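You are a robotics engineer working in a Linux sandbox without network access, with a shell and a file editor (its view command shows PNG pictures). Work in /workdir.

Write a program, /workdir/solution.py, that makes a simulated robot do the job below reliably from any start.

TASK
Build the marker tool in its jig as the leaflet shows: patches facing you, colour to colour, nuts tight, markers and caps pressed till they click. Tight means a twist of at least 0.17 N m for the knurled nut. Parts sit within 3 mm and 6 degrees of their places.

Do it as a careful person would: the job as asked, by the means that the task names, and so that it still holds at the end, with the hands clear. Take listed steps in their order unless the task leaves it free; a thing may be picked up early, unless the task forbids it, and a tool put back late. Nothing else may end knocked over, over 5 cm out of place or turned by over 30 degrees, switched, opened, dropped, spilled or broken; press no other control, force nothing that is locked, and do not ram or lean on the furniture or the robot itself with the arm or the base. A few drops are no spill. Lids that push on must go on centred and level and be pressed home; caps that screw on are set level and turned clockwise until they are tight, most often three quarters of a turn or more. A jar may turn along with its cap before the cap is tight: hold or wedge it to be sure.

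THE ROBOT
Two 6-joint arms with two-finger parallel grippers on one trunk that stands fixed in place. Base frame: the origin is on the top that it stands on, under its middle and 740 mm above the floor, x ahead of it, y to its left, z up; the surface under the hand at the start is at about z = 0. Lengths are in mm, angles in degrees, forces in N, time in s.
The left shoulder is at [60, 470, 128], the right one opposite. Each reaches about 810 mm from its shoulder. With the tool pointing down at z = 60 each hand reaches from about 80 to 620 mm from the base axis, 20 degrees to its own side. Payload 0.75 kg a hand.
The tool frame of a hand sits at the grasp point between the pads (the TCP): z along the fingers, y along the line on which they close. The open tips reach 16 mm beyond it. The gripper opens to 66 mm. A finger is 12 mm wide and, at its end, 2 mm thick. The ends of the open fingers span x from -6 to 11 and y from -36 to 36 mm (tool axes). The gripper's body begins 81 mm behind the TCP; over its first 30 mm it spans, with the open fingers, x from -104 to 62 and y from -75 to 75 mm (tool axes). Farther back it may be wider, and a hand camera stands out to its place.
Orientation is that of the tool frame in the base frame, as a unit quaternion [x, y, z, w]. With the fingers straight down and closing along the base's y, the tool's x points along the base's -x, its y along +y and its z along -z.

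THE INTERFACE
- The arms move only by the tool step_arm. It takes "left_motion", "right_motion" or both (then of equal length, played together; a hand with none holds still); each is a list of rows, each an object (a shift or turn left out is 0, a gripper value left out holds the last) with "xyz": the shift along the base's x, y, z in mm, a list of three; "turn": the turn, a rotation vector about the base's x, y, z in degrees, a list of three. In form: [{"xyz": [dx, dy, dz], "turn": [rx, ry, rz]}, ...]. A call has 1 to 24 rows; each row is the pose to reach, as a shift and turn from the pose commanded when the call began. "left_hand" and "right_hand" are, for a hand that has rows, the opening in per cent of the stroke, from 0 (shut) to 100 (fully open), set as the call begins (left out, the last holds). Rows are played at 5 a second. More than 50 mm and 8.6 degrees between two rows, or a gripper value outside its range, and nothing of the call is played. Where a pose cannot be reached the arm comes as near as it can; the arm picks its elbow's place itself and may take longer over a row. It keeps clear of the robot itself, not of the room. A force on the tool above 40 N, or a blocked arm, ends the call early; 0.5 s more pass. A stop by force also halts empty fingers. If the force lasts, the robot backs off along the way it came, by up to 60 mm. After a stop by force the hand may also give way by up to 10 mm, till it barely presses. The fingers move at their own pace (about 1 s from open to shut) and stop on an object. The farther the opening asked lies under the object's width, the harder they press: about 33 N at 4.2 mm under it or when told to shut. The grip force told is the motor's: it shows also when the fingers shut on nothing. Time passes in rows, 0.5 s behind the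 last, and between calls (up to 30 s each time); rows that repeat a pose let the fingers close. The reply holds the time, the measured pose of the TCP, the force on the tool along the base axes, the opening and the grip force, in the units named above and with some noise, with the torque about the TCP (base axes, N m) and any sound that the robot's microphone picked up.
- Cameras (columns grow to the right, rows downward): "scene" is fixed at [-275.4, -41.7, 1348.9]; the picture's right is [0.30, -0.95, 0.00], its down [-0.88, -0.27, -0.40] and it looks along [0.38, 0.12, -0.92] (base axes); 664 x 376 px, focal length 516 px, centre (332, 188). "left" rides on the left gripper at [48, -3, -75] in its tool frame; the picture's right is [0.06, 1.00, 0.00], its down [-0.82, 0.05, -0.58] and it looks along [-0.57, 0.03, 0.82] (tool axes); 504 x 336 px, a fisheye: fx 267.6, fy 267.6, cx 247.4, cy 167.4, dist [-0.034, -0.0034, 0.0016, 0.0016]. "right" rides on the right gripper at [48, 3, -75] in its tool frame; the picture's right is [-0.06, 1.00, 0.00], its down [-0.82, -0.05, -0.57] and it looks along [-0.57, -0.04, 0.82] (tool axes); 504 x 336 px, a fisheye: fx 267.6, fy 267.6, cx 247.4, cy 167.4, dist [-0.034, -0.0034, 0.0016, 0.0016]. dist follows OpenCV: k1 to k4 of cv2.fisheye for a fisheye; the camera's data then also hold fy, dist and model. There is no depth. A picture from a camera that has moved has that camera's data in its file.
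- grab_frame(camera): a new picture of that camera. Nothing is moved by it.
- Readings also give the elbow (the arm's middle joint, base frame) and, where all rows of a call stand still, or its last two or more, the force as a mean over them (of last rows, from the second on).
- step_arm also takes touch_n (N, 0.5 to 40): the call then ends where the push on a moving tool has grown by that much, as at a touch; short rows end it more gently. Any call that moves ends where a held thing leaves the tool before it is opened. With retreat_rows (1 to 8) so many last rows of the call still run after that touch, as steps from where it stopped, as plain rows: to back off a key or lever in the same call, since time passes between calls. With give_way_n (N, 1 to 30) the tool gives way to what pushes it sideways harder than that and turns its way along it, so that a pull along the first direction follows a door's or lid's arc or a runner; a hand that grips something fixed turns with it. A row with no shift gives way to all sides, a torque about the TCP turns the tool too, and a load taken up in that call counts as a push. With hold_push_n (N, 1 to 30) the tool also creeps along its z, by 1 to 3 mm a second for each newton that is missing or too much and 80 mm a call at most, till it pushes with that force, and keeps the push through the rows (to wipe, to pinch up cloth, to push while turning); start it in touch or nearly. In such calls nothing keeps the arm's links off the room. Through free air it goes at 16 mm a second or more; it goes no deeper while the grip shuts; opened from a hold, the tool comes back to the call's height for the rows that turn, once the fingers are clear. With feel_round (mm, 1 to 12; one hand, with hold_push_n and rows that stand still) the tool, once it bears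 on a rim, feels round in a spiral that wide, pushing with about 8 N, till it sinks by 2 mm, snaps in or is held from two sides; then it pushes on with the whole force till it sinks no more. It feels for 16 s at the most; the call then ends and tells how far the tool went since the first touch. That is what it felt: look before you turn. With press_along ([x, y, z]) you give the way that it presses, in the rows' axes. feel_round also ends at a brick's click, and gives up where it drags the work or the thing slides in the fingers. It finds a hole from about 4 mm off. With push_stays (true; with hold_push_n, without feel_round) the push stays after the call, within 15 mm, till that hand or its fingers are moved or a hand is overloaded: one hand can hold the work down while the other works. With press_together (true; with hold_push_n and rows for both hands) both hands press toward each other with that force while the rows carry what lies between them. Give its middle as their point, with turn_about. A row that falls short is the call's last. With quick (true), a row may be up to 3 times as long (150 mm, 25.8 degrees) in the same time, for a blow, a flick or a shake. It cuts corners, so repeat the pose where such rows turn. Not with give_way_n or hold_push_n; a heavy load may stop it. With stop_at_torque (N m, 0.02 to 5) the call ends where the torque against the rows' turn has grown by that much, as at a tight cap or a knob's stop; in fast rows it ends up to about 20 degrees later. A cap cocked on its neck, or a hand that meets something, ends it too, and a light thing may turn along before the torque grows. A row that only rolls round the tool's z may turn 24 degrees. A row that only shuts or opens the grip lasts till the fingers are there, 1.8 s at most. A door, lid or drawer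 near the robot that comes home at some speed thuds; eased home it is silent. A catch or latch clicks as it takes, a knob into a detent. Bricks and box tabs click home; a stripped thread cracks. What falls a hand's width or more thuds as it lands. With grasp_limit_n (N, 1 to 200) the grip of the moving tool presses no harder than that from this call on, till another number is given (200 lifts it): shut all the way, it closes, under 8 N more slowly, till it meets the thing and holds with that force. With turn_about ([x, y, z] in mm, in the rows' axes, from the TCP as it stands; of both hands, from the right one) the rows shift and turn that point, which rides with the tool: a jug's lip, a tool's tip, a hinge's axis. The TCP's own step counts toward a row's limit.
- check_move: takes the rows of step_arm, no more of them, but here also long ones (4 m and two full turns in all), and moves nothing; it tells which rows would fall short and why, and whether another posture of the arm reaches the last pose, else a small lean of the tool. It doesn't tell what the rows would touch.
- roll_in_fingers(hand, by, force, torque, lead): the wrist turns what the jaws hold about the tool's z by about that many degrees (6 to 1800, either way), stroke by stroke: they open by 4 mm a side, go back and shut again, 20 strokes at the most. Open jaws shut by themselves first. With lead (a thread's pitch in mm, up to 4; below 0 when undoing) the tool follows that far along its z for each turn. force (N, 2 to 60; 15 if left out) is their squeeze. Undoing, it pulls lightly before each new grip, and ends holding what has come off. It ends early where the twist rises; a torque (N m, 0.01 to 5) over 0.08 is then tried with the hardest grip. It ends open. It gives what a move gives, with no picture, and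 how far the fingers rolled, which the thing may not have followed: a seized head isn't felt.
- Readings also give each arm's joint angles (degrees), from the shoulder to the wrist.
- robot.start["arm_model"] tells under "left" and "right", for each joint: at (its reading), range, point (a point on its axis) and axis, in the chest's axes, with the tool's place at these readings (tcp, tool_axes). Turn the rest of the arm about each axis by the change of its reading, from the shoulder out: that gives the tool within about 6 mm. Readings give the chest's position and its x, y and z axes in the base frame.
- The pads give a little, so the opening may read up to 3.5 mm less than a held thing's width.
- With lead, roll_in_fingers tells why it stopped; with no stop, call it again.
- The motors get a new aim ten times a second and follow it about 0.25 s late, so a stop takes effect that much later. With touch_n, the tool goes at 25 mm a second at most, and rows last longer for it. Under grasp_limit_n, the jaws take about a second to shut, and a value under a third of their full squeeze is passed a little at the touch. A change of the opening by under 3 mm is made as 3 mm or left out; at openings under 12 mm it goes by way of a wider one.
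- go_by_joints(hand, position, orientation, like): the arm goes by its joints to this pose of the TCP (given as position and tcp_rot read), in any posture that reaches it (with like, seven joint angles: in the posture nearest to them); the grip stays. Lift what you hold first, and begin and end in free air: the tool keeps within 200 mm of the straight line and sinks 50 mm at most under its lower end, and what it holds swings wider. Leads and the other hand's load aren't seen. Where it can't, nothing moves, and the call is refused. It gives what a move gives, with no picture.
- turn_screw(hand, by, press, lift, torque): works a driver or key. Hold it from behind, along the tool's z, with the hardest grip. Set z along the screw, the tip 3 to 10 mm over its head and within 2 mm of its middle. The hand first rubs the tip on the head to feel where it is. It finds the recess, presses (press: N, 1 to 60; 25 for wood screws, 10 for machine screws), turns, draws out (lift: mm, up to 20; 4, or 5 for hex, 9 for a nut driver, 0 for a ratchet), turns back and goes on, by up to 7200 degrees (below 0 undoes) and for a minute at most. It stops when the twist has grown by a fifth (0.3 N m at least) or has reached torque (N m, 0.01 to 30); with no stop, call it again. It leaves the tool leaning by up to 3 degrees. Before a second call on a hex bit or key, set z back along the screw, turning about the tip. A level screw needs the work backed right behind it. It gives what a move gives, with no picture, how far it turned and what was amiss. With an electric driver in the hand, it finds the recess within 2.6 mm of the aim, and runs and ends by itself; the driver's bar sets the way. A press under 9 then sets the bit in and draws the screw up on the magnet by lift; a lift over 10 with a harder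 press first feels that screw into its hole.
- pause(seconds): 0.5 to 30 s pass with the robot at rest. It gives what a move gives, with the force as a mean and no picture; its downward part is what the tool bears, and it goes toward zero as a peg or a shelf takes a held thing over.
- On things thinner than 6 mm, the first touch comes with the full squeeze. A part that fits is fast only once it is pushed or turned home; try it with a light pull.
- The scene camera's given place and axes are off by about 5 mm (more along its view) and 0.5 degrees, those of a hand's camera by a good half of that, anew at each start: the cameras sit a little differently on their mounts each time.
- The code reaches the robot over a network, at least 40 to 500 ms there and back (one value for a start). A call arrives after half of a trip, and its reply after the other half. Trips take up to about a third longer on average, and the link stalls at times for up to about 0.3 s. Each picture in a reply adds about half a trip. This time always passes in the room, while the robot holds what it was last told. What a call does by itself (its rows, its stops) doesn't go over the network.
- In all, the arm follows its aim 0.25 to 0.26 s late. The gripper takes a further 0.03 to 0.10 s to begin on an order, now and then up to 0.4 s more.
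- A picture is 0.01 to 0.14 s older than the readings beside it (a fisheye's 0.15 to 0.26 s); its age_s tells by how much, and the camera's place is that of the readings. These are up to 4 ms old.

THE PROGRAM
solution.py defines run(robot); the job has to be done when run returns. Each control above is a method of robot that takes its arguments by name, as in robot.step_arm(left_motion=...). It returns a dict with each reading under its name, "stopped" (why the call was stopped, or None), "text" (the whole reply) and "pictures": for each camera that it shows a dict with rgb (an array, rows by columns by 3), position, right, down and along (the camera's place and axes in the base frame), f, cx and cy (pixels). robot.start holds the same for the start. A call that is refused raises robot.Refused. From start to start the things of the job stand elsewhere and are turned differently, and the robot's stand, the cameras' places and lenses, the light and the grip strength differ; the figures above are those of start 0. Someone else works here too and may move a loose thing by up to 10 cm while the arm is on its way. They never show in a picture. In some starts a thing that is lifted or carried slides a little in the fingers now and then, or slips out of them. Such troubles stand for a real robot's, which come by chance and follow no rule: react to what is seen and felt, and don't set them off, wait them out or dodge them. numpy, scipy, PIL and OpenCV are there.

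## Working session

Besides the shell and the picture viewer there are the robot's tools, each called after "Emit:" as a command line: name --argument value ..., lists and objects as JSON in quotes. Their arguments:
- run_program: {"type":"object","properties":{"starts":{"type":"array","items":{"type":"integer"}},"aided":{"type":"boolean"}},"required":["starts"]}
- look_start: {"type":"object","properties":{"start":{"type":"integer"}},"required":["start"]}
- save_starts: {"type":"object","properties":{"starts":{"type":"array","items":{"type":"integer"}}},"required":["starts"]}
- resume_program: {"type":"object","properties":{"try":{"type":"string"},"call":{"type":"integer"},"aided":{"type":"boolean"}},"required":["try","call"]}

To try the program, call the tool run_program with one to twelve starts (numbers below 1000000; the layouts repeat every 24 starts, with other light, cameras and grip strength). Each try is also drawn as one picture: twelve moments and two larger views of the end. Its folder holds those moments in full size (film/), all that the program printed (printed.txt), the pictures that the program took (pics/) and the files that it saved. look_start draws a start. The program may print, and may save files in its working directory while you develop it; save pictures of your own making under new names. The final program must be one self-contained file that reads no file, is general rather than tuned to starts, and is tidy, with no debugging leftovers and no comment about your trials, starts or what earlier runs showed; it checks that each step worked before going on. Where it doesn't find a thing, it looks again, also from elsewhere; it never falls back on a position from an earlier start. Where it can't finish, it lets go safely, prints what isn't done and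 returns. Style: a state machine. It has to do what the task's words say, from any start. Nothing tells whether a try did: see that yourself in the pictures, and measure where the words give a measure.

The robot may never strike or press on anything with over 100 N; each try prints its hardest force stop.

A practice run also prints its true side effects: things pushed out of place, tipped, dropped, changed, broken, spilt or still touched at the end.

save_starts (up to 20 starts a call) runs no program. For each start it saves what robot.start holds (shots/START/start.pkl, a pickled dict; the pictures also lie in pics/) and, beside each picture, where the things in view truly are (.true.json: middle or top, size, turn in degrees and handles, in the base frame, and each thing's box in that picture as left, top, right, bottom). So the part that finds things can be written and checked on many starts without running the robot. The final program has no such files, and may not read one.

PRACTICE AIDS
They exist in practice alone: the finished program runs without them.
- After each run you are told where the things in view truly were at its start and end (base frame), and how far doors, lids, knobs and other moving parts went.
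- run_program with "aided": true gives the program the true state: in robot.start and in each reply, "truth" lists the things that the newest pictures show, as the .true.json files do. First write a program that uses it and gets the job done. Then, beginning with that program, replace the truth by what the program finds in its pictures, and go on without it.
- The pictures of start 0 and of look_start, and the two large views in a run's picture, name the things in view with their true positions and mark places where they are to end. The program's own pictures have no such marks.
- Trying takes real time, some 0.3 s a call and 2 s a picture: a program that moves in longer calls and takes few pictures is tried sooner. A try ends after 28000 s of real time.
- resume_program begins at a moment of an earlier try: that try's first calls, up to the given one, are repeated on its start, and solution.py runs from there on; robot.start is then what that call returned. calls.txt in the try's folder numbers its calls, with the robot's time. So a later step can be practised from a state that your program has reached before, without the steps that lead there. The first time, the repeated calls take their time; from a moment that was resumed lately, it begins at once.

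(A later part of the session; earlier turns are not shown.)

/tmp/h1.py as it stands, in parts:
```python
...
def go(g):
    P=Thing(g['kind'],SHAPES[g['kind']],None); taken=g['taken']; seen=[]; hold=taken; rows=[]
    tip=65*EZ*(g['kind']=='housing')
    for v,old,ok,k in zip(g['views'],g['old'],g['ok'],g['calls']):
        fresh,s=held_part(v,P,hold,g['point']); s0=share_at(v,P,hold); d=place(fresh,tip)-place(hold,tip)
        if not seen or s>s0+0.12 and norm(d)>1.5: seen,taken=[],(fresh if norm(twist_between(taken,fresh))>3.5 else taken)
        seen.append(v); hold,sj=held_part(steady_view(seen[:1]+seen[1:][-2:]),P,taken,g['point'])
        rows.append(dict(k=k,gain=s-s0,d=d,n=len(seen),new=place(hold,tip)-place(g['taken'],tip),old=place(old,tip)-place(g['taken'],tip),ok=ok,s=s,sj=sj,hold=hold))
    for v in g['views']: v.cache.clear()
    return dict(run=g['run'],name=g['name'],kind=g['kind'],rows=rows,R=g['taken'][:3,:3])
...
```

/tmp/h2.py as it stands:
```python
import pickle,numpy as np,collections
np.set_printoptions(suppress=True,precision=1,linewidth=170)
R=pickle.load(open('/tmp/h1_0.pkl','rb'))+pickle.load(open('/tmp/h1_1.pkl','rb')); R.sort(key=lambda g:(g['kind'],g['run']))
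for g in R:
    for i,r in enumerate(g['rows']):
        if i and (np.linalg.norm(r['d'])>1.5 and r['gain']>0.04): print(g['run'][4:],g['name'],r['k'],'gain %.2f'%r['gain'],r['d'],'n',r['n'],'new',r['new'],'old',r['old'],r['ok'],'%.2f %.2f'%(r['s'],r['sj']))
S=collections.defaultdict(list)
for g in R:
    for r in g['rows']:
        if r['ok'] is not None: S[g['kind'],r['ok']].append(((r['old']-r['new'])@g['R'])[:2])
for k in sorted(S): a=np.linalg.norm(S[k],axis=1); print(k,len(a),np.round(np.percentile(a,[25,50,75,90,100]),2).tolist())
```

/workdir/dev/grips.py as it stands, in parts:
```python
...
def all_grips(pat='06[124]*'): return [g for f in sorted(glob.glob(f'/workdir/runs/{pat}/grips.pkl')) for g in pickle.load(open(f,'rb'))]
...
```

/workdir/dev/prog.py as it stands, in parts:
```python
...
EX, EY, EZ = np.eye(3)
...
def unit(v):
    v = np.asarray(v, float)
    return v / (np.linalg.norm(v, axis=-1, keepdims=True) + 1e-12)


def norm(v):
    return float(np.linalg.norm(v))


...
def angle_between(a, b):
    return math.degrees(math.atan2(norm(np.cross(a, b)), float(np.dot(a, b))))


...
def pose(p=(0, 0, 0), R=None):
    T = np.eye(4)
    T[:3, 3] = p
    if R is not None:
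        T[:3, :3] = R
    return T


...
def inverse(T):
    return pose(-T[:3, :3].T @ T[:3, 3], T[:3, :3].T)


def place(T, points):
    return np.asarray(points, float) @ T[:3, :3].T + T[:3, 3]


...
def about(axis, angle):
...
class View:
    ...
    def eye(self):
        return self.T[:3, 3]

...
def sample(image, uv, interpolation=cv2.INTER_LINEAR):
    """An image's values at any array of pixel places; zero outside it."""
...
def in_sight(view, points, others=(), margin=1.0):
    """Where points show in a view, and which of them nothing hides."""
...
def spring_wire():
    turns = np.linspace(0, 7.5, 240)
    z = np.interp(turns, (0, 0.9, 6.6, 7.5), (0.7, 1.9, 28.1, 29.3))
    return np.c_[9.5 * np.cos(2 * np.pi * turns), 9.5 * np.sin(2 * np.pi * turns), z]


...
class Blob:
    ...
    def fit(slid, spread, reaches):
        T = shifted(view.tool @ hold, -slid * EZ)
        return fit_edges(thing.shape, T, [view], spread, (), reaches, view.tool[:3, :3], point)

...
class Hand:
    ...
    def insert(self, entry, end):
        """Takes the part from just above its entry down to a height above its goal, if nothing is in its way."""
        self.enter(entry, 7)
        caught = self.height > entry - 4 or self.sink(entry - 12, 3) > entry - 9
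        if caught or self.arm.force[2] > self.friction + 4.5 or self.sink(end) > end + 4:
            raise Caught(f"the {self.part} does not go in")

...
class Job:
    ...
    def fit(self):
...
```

View /workdir/v/a.png

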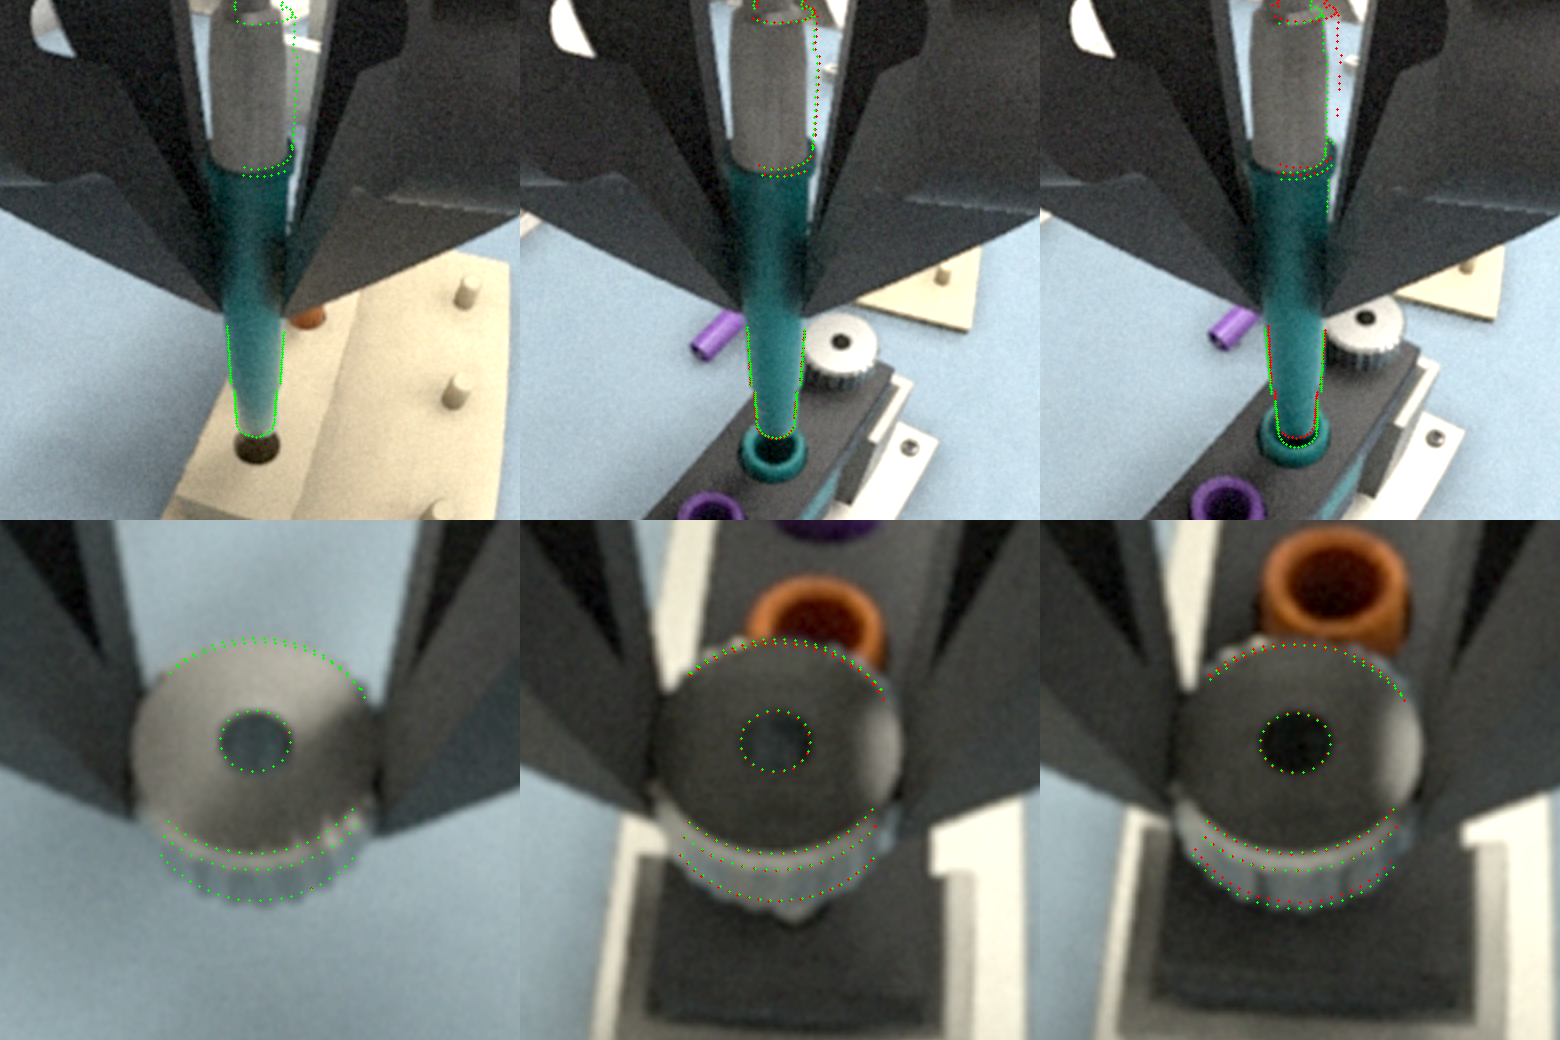

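```bash
cd /workdir && sed -i 's/s>s0+0.12 and/s>s0+0.3 and/' /tmp/h1.py && (timeout 550 python3 /tmp/h1.py 0 & timeout 550 python3 /tmp/h1.py 1; wait); python3 /tmp/h2.py; cat > /tmp/h4.py <<'E'
import sys; sys.path.insert(0,'/workdir/dev')
from grips import *
import copy
def warmth(view):
    rgb=cv2.GaussianBlur(view.rgb.astype(np.float32), (0, 0), 0.9)
    red, blue = np.exp(-view.arm.cast)
    return rgb @ np.float32((red, 0.15, -blue)) / (cv2.GaussianBlur(rgb[..., 1], (0, 0), 8) + 10)
def joint(views,hold):
    view=views[-1]; wire=spring_wire(); W=np.dstack([warmth(v) for v in views]+[warmth(view)]*(4-len(views)))[...,:4]; n=len(views)
    moved = lambda x: hold @ pose((x[0], x[1], 0))
    def misfit(x):
        uv, seen = in_sight(view, place(view.tool @ moved(x), wire @ about(2, 20 * x[2])))
        aside = 1.8 * unit(np.gradient(uv, axis=0)[:, ::-1] * (1, -1))
        ridge = np.tensordot([2, -1, -1], sample(W, [uv, uv + aside, uv - aside]),1)[:,:n]
        return 0.025 * norm(x[:2]) ** 2 - 30 * (np.clip(ridge, -0.12, 0.12).mean(1) * seen).mean()
    starts = sorted(np.array(list(itertools.product(np.arange(-1.5, 2, 0.5), (0,), range(18)))), key=misfit)
    simplex = np.vstack([np.zeros(3), 0.4 * np.eye(3)])
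    best = min((minimize(misfit, x, method="Nelder-Mead", options={"initial_simplex": x + simplex, "maxfev": 100}) for x in starts[:4]), key=lambda fit: fit.fun)
    return best.x,-best.fun
if __name__=='__main__':
  for g in all_grips('06[14]*'):
    if g['kind']!='spring' or len(g['views'])<3: continue
    single=[joint([v],g['taken']) for v in g['views'][:3]]; J=joint(g['views'][:3],g['taken'])
    print(g['run'][9:],g['calls'][0],'lean %2.0f'%angle_between(g['taken'][:3,2],-EZ),' '.join('%s %.2f'%(x[:2],s) for x,s in single),'| joint',J[0][:2],'%.2f'%J[1],'used',(inverse(g['taken'])@g['old'][2])[:2,3],g['ok'][2])
E
timeout 400 python3 /tmp/h4.py
```

```text
start216 orange cap 778 gain 0.17 [-0.1  0.   1.5] n 2 new [-1.5 -0.2  0.6] old [-1.4 -0.1  1.1] None 0.67 0.70
start219 purple cap 737 gain 0.39 [1.5 0.1 1.7] n 1 new [1.  0.8 1.9] old [1.1 0.8 1.9] None 0.74 0.74
start208 housing 58 gain 0.61 [0.1 0.1 5.3] n 1 new [0.4 0.3 5.1] old [0.4 0.3 5.1] None 0.77 0.77
start216 housing 82 gain 0.63 [ 0.5 -0.   6.8] n 1 new [ 1.3 -0.2  7.2] old [ 1.3 -0.2  7.2] None 0.76 0.76
start219 housing 82 gain 0.55 [ 0.1 -0.   2.7] n 1 new [0.3 0.4 2.9] old [0.3 0.4 2.9] None 0.76 0.74
start228 housing 80 gain 0.60 [0.3 0.  2.4] n 1 new [0.9 0.3 2.5] old [0.9 0.3 2.5] None 0.79 0.79
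start217 teal marker 715 gain 0.22 [ 2.5 -0.6 -0.8] n 3 new [ 0.9  0.6 -0.1] old [ 0.9  0.6 -0.3] True 0.60 0.42
start237 teal marker 582 gain 0.11 [ 1.5 -0.4 -0.4] n 2 new [ 1.  -0.6 -0.6] old [ 1.1 -0.5 -0.6] None 0.62 0.66
start218 nut 516 gain 0.22 [ 1.7  0.  -0.6] n 3 new [ 0.2  0.  -0.5] old [ 0.3  0.1 -0.1] True 0.70 0.54
start219 nut 454 gain 0.63 [0.9 0.2 1.4] n 1 new [0.8 0.5 2.8] old [0.8 0.5 2.9] None 0.71 0.71
start216 plate 298 gain 0.63 [ 0.3 -0.   3.9] n 1 new [-0.1 -0.2  4.4] old [ 0.2 -0.2  3.8] None 0.77 0.79
start219 plate 328 gain 0.46 [0.5 0.2 1.7] n 1 new [0.2 0.7 2. ] old [0.2 0.7 2.1] None 0.72 0.72
start225 plate 267 gain 0.53 [0.1 0.1 2.6] n 1 new [0.1 0.2 2.8] old [0.1 0.2 2.8] None 0.73 0.74
start212 purple plunger 1100 gain 0.15 [ 2.  -0.5 -0.3] n 8 new [ 0.5 -0.2  0.5] old [ 2.8 -0.5  0.1] None 0.49 0.53
start212 purple plunger 1102 gain 0.18 [ 2.2 -0.3 -0.5] n 9 new [ 1.8 -0.4  0.4] old [ 3.3 -0.3 -0.3] True 0.52 0.50
start212 purple plunger 990 gain 0.17 [ 1.6 -0.9 -0.4] n 4 new [ 1.  -0.1 -0.2] old [ 2.1 -0.8 -0.3] None 0.57 0.64
start212 purple plunger 992 gain 0.20 [ 1.7 -0.4 -0.7] n 5 new [ 1.9 -0.4 -0.3] old [ 2.8 -0.6 -0.8] False 0.64 0.63
('cap', False) 43 [0.07, 0.1, 0.15, 0.3, 1.92]
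('cap', True) 30 [0.1, 0.13, 0.18, 0.28, 1.23]
('housing', True) 15 [0.03, 0.06, 0.07, 0.1, 0.2]
('marker', False) 22 [4.22, 4.39, 5.18, 5.52, 6.2]
('marker', True) 32 [0.07, 0.11, 0.2, 0.3, 0.41]
('nut', True) 25 [0.08, 0.12, 0.16, 0.25, 1.08]
('plate', False) 19 [0.05, 0.07, 0.14, 0.19, 0.23]
('plate', True) 13 [0.04, 0.07, 0.19, 0.22, 0.27]
('plunger', False) 23 [0.08, 0.16, 0.36, 0.81, 1.04]
('plunger', True) 39 [0.07, 0.11, 0.15, 0.2, 1.43]
206 92 lean  0 [-0.3   0.33] 0.92 [-0.09  0.41] 0.43 [-0.07  0.32] 0.46 | joint [-0.08  0.33] 0.60 used [-0.3   0.33] True
206 121 lean  0 [-0.63  0.31] 0.92 [-0.68  0.35] 0.36 [-0.39  0.15] 0.46 | joint [-0.55  0.27] 0.56 used [-0.63  0.31] True
206 173 lean  0 [-0.22  0.45] 0.78 [0.06 0.51] 0.51 [-0.17  0.76] 0.57 | joint [-0.13  0.6 ] 0.61 used [-0.22  0.45] True
208 85 lean  0 [0.29 0.27] 0.98 [ 0.27 -0.42] 0.36 [0.49 0.47] 0.34 | joint [0.34 0.29] 0.54 used [0.29 0.27] True
208 117 lean  0 [0.48 0.19] 0.87 [0.42 0.3 ] 0.40 [0.63 0.04] 0.41 | joint [0.56 0.18] 0.55 used [0.48 0.19] True
208 196 lean 55 [1.57 0.27] 1.40 [-0.28  0.19] 1.04 [-0.29  0.21] 1.07 | joint [0.56 0.31] 1.02 used [1.57 0.27] False
208 230 lean 55 [ 1.83 -0.05] 1.40 [1.39 0.01] 1.03 [1.03 0.03] 1.07 | joint [1.92 0.11] 1.02 used [ 1.83 -0.05] False
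208 263 lean 55 [2.3  0.35] 1.36 [-0.16  0.32] 1.14 [-0.45  0.31] 1.13 | joint [0.82 0.31] 0.99 used [-0.45  0.31] True
216 108 lean  0 [-0.76 -0.23] 0.66 [-0.38  0.04] 0.44 [-0.35  0.06] 0.48 | joint [-0.82 -0.13] 0.48 used [-0.76 -0.23] True
216 141 lean  0 [-0.95 -0.23] 0.92 [-0.63 -0.36] 0.42 [-1. -0.] 0.42 | joint [-0.91 -0.22] 0.56 used [-0.95 -0.23] True
216 173 lean 12 [-0.97 -0.19] 0.78 [-0.44 -0.19] 0.85 [-0.51 -0.14] 0.86 | joint [-0.59 -0.22] 0.81 used [-0.51 -0.14] True
217 115 lean  0 [0.78 1.33] 0.65 [ 0.47 -0.23] 0.27 [-0.02  1.06] 0.40 | joint [0.74 1.23] 0.45 used [0.78 1.33] False
217 151 lean  0 [-0.35  1.21] 0.65 [-0.68  0.73] 0.35 [-0.85  0.47] 0.28 | joint [-0.88  1.16] 0.37 used [-0.35  1.21] False
217 184 lean  0 [0.53 1.4 ] 0.66 [0.19 0.92] 0.41 [0.61 1.07] 0.39 | joint [0.58 1.21] 0.46 used [0.53 1.4 ] False
217 216 lean  0 [0.6  1.19] 0.65 [-0.14  1.01] 0.38 [-0.03  0.61] 0.35 | joint [0.56 1.15] 0.45 used [0.6  1.19] True
217 299 lean 12 [-0.02  1.27] 0.65 [-0.29  0.26] 0.17 [0.09 1.21] 0.35 | joint [0.1  1.29] 0.41 used [-0.02  1.27] True
217 374 lean  0 [0.72 1.1 ] 0.67 [0.46 1.17] 0.49 [-0.31  1.1 ] 0.56 | joint [0.35 1.09] 0.54 used [-0.31  1.1 ] True
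218 89 lean  0 [1.52 0.29] 0.55 [0.53 0.01] 0.29 [0.41 0.04] 0.32 | joint [1.37 0.25] 0.35 used [1.52 0.29] False
218 125 lean  0 [0.62 0.23] 0.59 [0.5  0.23] 0.33 [0.21 0.33] 0.38 | joint [0.65 0.23] 0.43 used [0.62 0.23] False
218 162 lean 11 [-0.39  0.17] 0.68 [-0.42  0.27] 0.56 [-0.48  0.22] 0.55 | joint [-0.52  0.14] 0.58 used [-0.48  0.22] False
218 198 lean 12 [0.12 0.1 ] 0.66 [0.01 0.81] 0.59 [-0.12  0.8 ] 0.53 | joint [0.07 0.49] 0.57 used [-0.12  0.8 ] True
218 228 lean  1 [-0.98  0.13] 0.60 [-0.57 -0.32] 0.40 [-0.6  -0.03] 0.37 | joint [-0.75  0.09] 0.43 used [-0.98  0.13] False
218 268 lean  0 [-0.36  0.12] 0.61 [-0.58  0.33] 0.42 [-0.53  0.19] 0.40 | joint [-0.52  0.19] 0.47 used [-0.36  0.12] False
218 301 lean  0 [-0.32  0.12] 0.68 [-0.42  0.19] 0.32 [-0.48  0.24] 0.41 | joint [-0.46  0.15] 0.46 used [-0.32  0.12] False
218 334 lean 12 [0.07 0.37] 0.68 [0.31 0.49] 0.72 [0.35 0.56] 0.63 | joint [0.15 0.49] 0.66 used [0.35 0.56] True
218 365 lean  0 [1.18 0.13] 0.59 [1.15 0.4 ] 0.39 [-0.64  0.2 ] 0.37 | joint [1.15 0.25] 0.46 used [1.18 0.13] True
219 144 lean 12 [-0.19  0.64] 0.87 [0.35 1.3 ] 0.41 [-0.18  0.9 ] 0.52 | joint [-0.15  0.87] 0.56 used [-0.19  0.64] True
219 177 lean 13 [-0.28  0.5 ] 0.89 [-0.47  0.72] 0.54 [-0.29  0.52] 0.48 | joint [-0.44  0.74] 0.62 used [-0.28  0.5 ] False
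219 208 lean 12 [0.59 0.56] 0.74 [0.63 1.04] 0.36 [0.47 1.  ] 0.40 | joint [0.49 0.94] 0.47 used [0.59 0.56] True
219 237 lean 12 [0.12 0.64] 1.00 [0.42 1.03] 0.47 [ 0.39 -0.35] 0.32 | joint [0.31 1.05] 0.53 used [0.12 0.64] True
225 87 lean  0 [-0.24  0.14] 0.71 [-0.24  0.19] 0.48 [-0.3   0.07] 0.51 | joint [-0.25  0.2 ] 0.55 used [-0.24  0.14] True
225 120 lean  0 [-0.68  0.27] 0.76 [-0.99  0.18] 0.42 [-0.97  0.23] 0.49 | joint [-0.89  0.21] 0.54 used [-0.68  0.27] True
225 155 lean 55 [1.37 0.6 ] 0.29 [-0.36  0.08] 0.57 [-0.64  0.13] 0.55 | joint [-0.68  0.11] 0.39 used [-0.64  0.13] True
228 106 lean  0 [0.63 0.31] 0.79 [0.99 0.61] 0.62 [-1.07  0.09] 0.59 | joint [0.73 0.36] 0.64 used [0.63 0.31] False
228 136 lean  0 [0.03 0.29] 0.79 [0.61 0.68] 0.52 [0.42 0.43] 0.67 | joint [0.37 0.43] 0.63 used [0.42 0.43] False
228 170 lean  0 [0.04 0.39] 0.79 [0.52 0.36] 0.56 [0.85 0.5 ] 0.69 | joint [-0.    0.39] 0.67 used [0.85 0.5 ] False
228 209 lean  0 [-0.07  0.3 ] 0.81 [-0.01  0.32] 0.63 [-1.54  0.26] 0.59 | joint [-0.07  0.31] 0.64 used [-0.07  0.3 ] True
228 237 lean  0 [0.56 0.18] 0.68 [0.47 0.24] 0.50 [-0.32  0.31] 0.47 | joint [0.68 0.34] 0.53 used [0.56 0.18] True
228 296 lean  0 [0.34 0.46] 0.87 [-0.11  0.5 ] 0.59 [-1.42  0.41] 0.67 | joint [0.37 0.38] 0.68 used [0.34 0.46] True
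236 87 lean  0 [-0.13 -0.03] 0.81 [-0.08  0.2 ] 0.41 [-0.1   0.14] 0.45 | joint [-0.15  0.11] 0.55 used [-0.13 -0.03] True
236 119 lean 12 [ 0.8  -0.01] 0.72 [1.24 0.25] 0.40 [1.18 0.41] 0.42 | joint [0.99 0.2 ] 0.48 used [ 0.8  -0.01] False
236 156 lean 12 [0.75 0.11] 0.79 [1.21 0.26] 0.56 [1.25 0.36] 0.54 | joint [1.  0.3] 0.60 used [0.75 0.11] True
237 87 lean  0 [-0.16  0.27] 0.75 [-0.47  0.35] 0.45 [-0.42  0.38] 0.45 | joint [-0.38  0.37] 0.54 used [-0.16  0.27] True
237 124 lean 55 [ 2.15 -1.33] 1.21 [1.76 0.38] 0.78 [1.46 0.47] 0.75 | joint [1.73 0.14] 0.75 used [ 2.15 -1.33] False
237 160 lean 55 [0.99 0.78] 0.95 [1.03 0.09] 0.50 [1.55 0.06] 0.53 | joint [1.85 0.04] 0.55 used [0.99 0.78] True
237 194 lean  0 [0.15 0.09] 0.86 [-0.14  0.04] 0.48 [0.05 0.09] 0.47 | joint [0.1  0.07] 0.60 used [0.15 0.09] True
```

```bash
cd /workdir; wc -l src/*; ls dev; ls runs | tail -20
```

```text
   215 src/a_core.py
   198 src/b_arm.py
   189 src/c_view.py
   134 src/d_shapes.py
   107 src/e_fit.py
    54 src/f_parts.py
   153 src/g_room.py
   494 src/h_find.py
   217 src/i_grasp.py
   182 src/k_cell.py
   282 src/l_hands.py
   298 src/m_job.py
  2523 total
aligns.py
ba.py
ba19.pkl
brief.sh
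build.py
c19.pkl
cam0.py
caps.py
captries.pkl
dims.py
dry.out
dry.py
e1.py
e2.py
e3.py
e4.py
e5.py
ed.py
final.py
fitk.py
grips.py
harness.py
holds.pkl
jigs.pkl
jigs.py
kin0.py
lib0.py
mont.py
nutpicks.pkl
off.py
ortho.py
prog.py
simj.py
springs.pkl
t.py
t1.py
t10.py
t11.py
t12.py
t13.py
t14.py
t15.py
t16.py
t17.py
t18.py
t2.py
t20.py
t21.py
t22.py
t23.py
t24.py
t25.py
t26.py
t27.py
t28.py
t29.py
t3.py
t30.py
t31.py
t32.py
t33.py
t4.py
t40.py
t41.py
t42.py
t43.py
t44.py
t45.py
t46.py
t5.py
t6.py
t7.py
t8.py
t9.py
truth.py
v19.pkl
wd.py
why.py
x1.py
x10.py
x11.py
x12.py
x13.py
x14.py
x2.py
x3.py
x4.py
x5.py
x6.py
x7.py
x8.py
x9.py
xlib.py
059_start167
060_start148
060_start188
061_start206
061_start208
062_start192
062_start196
062_start212
062_start215
063_start102
063_start125
063_start137
064_start216
064_start217
064_start218
064_start219
064_start225
064_start228
064_start236
064_start237
```

```bash
cd /workdir; cat src/l_hands.py
```

```text
# ------------------------------------------------------------------ handling

STROKE = 160.0
# Twists in N m as they are read; the wrist's own friction takes about 0.06 of them.
SEATED, TIGHT, AMPLE = 0.16, 0.24, 0.28


class Lost(Trouble):
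    """A part is not where it was thought to be."""


class Caught(Trouble):
    """A part has met the rim of its place."""


class Hand:
    """One arm taking one part and bringing it somewhere, by a plan."""

    def __init__(self, cell, part, plan):
        self.cell, self.room, self.part, self.plan, self.arm = cell, cell.room, part, plan, plan.arm
        self.goal, self.taken, self.lifted, self.origin = plan.target, None, None, None
        self.setbacks = 0
        self.friction = 0.0  # the upward force that is read while the hand sinks freely
        self.least_sure = 0.25

    @property
    def holding(self):
        return self.arm.opening == 0 and -5 < self.arm.width - self.plan.grasp.width < 2.5

    @property
    def part_pose(self):
        return self.arm.T @ self.arm.hold

    @property
    def height(self):
        return self.part_pose[2, 3] - self.goal[2, 3]

    @property
    def turned(self):
        """How far the part has turned in the fingers since it was lifted."""
        return angle_between(self.lifted[:3, 2], self.arm.hold[:3, 2])

    @property
    def tip(self):
        """The point of the part that enters first, in the tool's frame."""
        return place(self.arm.hold, 65 * EZ * (self.part.kind == "housing"))

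    def tool_at(self, above):
        """The tool's pose with the part at a height above its goal."""
        return shifted(self.goal, above * EZ) @ inverse(self.arm.hold)

    def pick(self):
        arm, part, plan = self.arm, self.part, self.plan
        spin = inverse(part.T) @ plan.source
        tool = lambda: part.T @ spin @ inverse(plan.grasp.hold)
        self.cell.travel(arm, reachable(arm, backed(tool(), HOVER)), width=plan.opening)
        views = []
        for distance in (20, 0):
            views.append(self.cell.picture(arm))
            T, sure = refit(part, views, self.room.standing(part))
            print("  pick", part, twist_between(part.T, T), round(sure, 2))  # DEV
            if sure < 0.4:
                raise Lost(f"the {part} is not where it was")
            part.T = T
            if is_reversed(part, views, self.room.standing(part)):
                part.T = end_for_end(part)
                raise Trouble(f"the {part} lies the other way round")
            arm.move(backed(tool(), distance), 14, rest=2)
        arm.settle(tool(), side=0.9, height=0.9, tries=4)
        arm.grip(0, 5, grasp_limit_n=200)
        hold = inverse(arm.T) @ part.T @ spin
        print("  grip", arm.width, twist_between(plan.grasp.hold, hold))  # DEV
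        if not self.holding:
            raise Lost(f"the {part} is not between the fingers")
        self.taken = self.lifted = shifted(hold, -place(hold, self.plan.grasp.point)[1] * EY)
        arm.load, arm.hold, self.origin = part, self.taken, arm.T

    def lift(self):
        self.arm.move(shifted(self.arm.T, GRIPS[self.part.kind][3] * EZ), 12, rest=2)
        self.look()
        self.lifted = self.arm.hold

    def resume(self):
        """Takes a part that was gripped in its place as fitted, however it is turned about its axis."""
        R = self.part_pose[:3, :3]
        self.goal = pose(self.goal[:3, 3], turn_onto(R[:, 2], self.goal[:3, 2]) @ R)

    def look(self):
        """Takes a picture, and from it how the part sits in the fingers."""
        arm, part = self.arm, self.part
        view = self.cell.picture(arm)
        if not self.holding:
            raise Lost(f"the {part} has left the fingers")
        hold, sure = held_part(view, part, self.taken, self.plan.grasp.point)
        print("  hold", twist_between(self.taken, hold), round(sure, 2), arm.width)  # DEV
        if sure > self.least_sure:
            arm.hold = hold
            if part.kind == "spring":  # it shows far better against some grounds than others
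                self.least_sure = max(self.least_sure, 0.8 * sure)
            elif norm(twist_between(self.taken, hold)) > 3.5:
                self.taken = hold
        return view

    def carry(self, rise):
        self.cell.travel(self.arm, reachable(self.arm, self.tool_at(rise)))

    def align(self, stations, anchor, offset):
        """Brings the part near to where it enters, measuring it against the anchor at some shifts from its goal.

        The offset is counted along the line of sight and across it. Too little of the jig shows behind a marker.
        """
        arm, planned, views = self.arm, self.plan.target, []
        self.friction = 2.0
        for station in stations:
            arm.move(shifted(self.tool_at(0), station), 14, rest=2)
            self.friction = min(max(self.friction, arm.force[2]), 6.0)
            arm.settle(shifted(self.tool_at(0), station), self.tip, 1.5 if station is stations[-1] else 2.5, 2.0, 3)
            views.append(self.look())
            drift = pose() if anchor.kind == "marker" else self.cell.drift(views)
            T = anchor_pose(anchor, drift @ anchor.T, views, self.room.standing(anchor))
            aside = about(2, azimuth(planned[:3, 3] - views[-1].eye))[:, :2] @ offset
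            self.goal = shifted(planned, place(T @ inverse(anchor.T), planned[:3, 3]) - planned[:3, 3] + aside)
            print("  anchor goal", self.goal[:3, 3] - planned[:3, 3], self.friction)  # DEV

    def enter(self, entry, depth):
        """Swings the part through its entry by the shoulder alone, which keeps it best to its line."""
        arm = self.arm
        q = arm.solve(self.tool_at(entry), arm.q)
        if q is None:
            raise Trouble(f"the place of the {self.part} is out of reach")
        poised = arm.tool(q + arm.swing(self.tip, 3))
        arm.settle(poised, self.tip, 0.45, 1.2, 9, 1.5 if self.part.kind in ROUND else 0.35)
        print("  aligned", -arm.miss(poised, self.tip), twist_between(poised, arm.T)[3:])  # DEV
        arm.follow([arm.q + arm.swing(self.tip, entry - depth - self.height)], 3, free=False)
        print("  enter", entry - depth, twist_between(self.goal, self.part_pose), self.arm.force)  # DEV

    def sink(self, above, speed=4.0):
        """Lowers the part toward a height above its goal. Returns the height that it gets to."""
        self.arm.move(self.tool_at(above), speed, free=False)
        print("  sink", above, twist_between(self.goal, self.part_pose), self.arm.force)  # DEV
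        if not self.holding:
            raise Lost(f"the {self.part} has left the fingers")
        return self.height

    def insert(self, entry, end):
        """Takes the part from just above its entry down to a height above its goal, if nothing is in its way."""
        self.enter(entry, 7)
        caught = self.height > entry - 4 or self.sink(entry - 12, 3) > entry - 9
        if caught or self.arm.force[2] > self.friction + 4.5 or self.sink(end) > end + 4:
            raise Caught(f"the {self.part} does not go in")

    def spin(self, above, first, last):
        """Turns the part clockwise about its own axis, from one angle to another, at a height above its goal."""
        turns = np.linspace(first, last, math.ceil(abs(last - first) / 7) + 1)
        path = [reachable(self.arm, twisted(self.tool_at(above), -a * np.eye(6)[5], self.goal[:3, 3])) for a in turns]
        self.arm.follow([q for q in path if q is not None], free=False)

    def start_thread(self, inward):
        """Sets a nut on its stud and gives it a first turn. A nudge or two then tell whether the stud holds it."""
        arm = self.arm
        self.enter(8, 4)
        forth, back = min(arm.q[5] + STROKE, 150), arm.q[5] - STROKE
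        self.spin(4.5, 0, forth)
        before, gone = arm.T, 0.0
        for reach in (4.5, 8.0):
            arm.move(shifted(before, reach * inward + 0.5 * EZ), 3, rest=2, free=False)
            print("  nudge", round(-arm.miss(before) @ inward, 2), self.part_pose[:3, 3] - self.goal[:3, 3], arm.force)  # DEV
            was, gone = gone, -arm.miss(before) @ inward
            if gone - was < 1.55:
                arm.move(shifted(before, max(was - 1.5, 0) * inward), 3, free=False)
                return
        self.spin(7.5, forth, back)  # so that a thread that has taken after all does not lift the housing
        raise Caught("the nut does not go onto its stud")

    def press(self):
        """Presses the part straight down, harder and harder, till it clicks. Returns whether it did."""
        arm, before = self.arm, self.cell.clicks
        self.sink(-1, 3)
        touch = arm.aim_q
        for force in (10, 16, 22, 27, 32):
            if self.cell.clicks > before or arm.force[2] > 32:
                break
            aims = arm.subdivide([touch + arm.bend(-force * EZ, self.part_pose[:3, 3])], 3)
            stopped = arm.play(aims + aims[-1:] * 2)["stopped"]
            print("  press", force, twist_between(self.goal, self.part_pose), arm.force, stopped)  # DEV
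            if stopped:
                raise Trouble(f"pressing the {self.part} was stopped: {stopped}")
        arm.play(arm.subdivide([touch], 6))
        return self.cell.clicks > before

    def roll(self, q6, step, **options):
        """Turns the last joint alone, by a step a row."""
        first = self.arm.aim_q
        angles = np.linspace(first[5], q6, math.ceil(abs(q6 - first[5]) / step) + 2)[1:]
        reply = self.arm.play([np.r_[first[:5], angle] for angle in (*angles, q6)], **options)
        if options: print("  roll", round(self.arm.q[5]), self.arm.force, self.arm.torque, (reply["stopped"] or "")[:70])  # DEV
        return reply

    def let_go_nut(self):
        """Opens the fingers round a nut on its stud. Returns how far above its seat it is seen."""
        arm, nut = self.arm, self.part
        arm.grip(34, 3)
        T, share = fit_edges(nut.shape, nut.T, [self.cell.picture(arm)], (0.7, 0.7, 2, 1, 1, 1), reaches=(6, 4, 3, 2, 1.5, 1))
        print("  nut", twist_between(self.goal, T), round(share, 2), arm.T[:3, 3] - T[:3, 3])  # DEV
        nut.T = shifted(self.goal, np.clip(T[2, 3] - self.goal[2, 3], 0, 6) * EZ)
        return nut.T[2, 3] - self.goal[2, 3]

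    def regrip_nut(self, q6, along, force):
        """Turns the wrist back round the nut, and takes it some way along the pads from the wrist's axis."""
        arm, middle = self.arm, self.part.T[:3, 3] + self.plan.grasp.hold[2, 3] * EZ
        arm.settle(pose(middle, arm.T[:3, :3]), side=3, height=3, tries=3)
        self.roll(q6, 22)
        arm.settle(pose(middle, arm.T[:3, :3]) @ pose(-along * EX), side=1, height=1.2, tries=3)
        arm.grip(0, 3, grasp_limit_n=force)
        if not self.holding:
            raise Lost("the nut is not on its stud")

    def screw(self):
        """Spins a nut down its stud, near its seat in short slow strokes, and tightens it."""
        self.arm.load, borne = None, 0.0
        for _ in range(20):
            if borne < SEATED:
                stroke, pace, along = (STROKE, 20, 0) if self.let_go_nut() > 2.8 else (84, 8, 0.8)
                self.regrip_nut(stroke, along, 15)
            if borne > SEATED or self.roll(-stroke, pace, stop_at_torque=0.15)["stopped"]:
                borne = self.tighten()
            if borne > TIGHT:
                return
        raise Trouble("the nut does not get tight")

    def tighten(self):
        """Turns the nut slowly with a firm grip, past a rib of its knurl at most. Returns the twist that it bore."""
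        arm, twists, borne = self.arm, [0.0, 0.0], 0.0
        self.let_go_nut()
        self.regrip_nut(60, PAD_MIDDLE, 200)
        for _ in range(17):
            if self.roll(arm.aim_q[5] - 3, 3)["stopped"] or arm.width < self.plan.grasp.width - 2.9:
                break
            twists.append(arm.torque[2])
            borne = max(borne, np.mean(twists[-3:]))
            if borne > AMPLE or borne > TIGHT and twists[-1] < SEATED:
                break
        print("  tighten", np.array(twists[2:]), round(borne, 2), arm.width)  # DEV
        self.roll(arm.q[5], 3)
        return borne

    def set_down(self):
        self.carry(50)
        self.arm.move(self.tool_at(12), 14, rest=2)
        self.look()
        self.arm.settle(self.tool_at(5), side=2, height=1.5, tries=2)
        self.sink(-0.3, 3)
        self.release()

    def put_back(self):
        """Sets the part down with the hand turned as it took it, and no lower."""
        T, rims = self.origin @ self.arm.hold, self.part.shape.rims
        sunk = place(self.plan.source, rims)[:, 2].min() - place(T, rims)[:, 2].min()
        self.goal, self.plan.release = shifted(T, max(sunk, 0) * EZ), self.plan.opening
        self.set_down()

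    def release(self):
        arm = self.arm
        arm.grip(None, 2)
        arm.load = None
        arm.grip(self.plan.release, 4, grasp_limit_n=200)
        arm.move(backed(arm.T, HOVER), 12, rest=2)

    def withdraw(self, rise):
        """Takes the hand out of a tight place, with the part if it still holds it. Returns whether it does."""
        arm = self.arm
        arm.grip(None, 2)
        if not self.holding:
            arm.load = None
        if arm.load is None and arm.opening == 0 and arm.width > 2:
            arm.grip(arm.width + 10, 4, grasp_limit_n=200)
        T = backed(arm.T, HOVER) if arm.load is None else shifted(arm.T, np.clip(rise - self.height, 0, 70) * EZ)
        if self.room.clearance(arm, arm.q, arm.width) < 15 and arm.line(T) is not None:
            arm.move(T, 10, rest=2)
        return arm.load is not None
```

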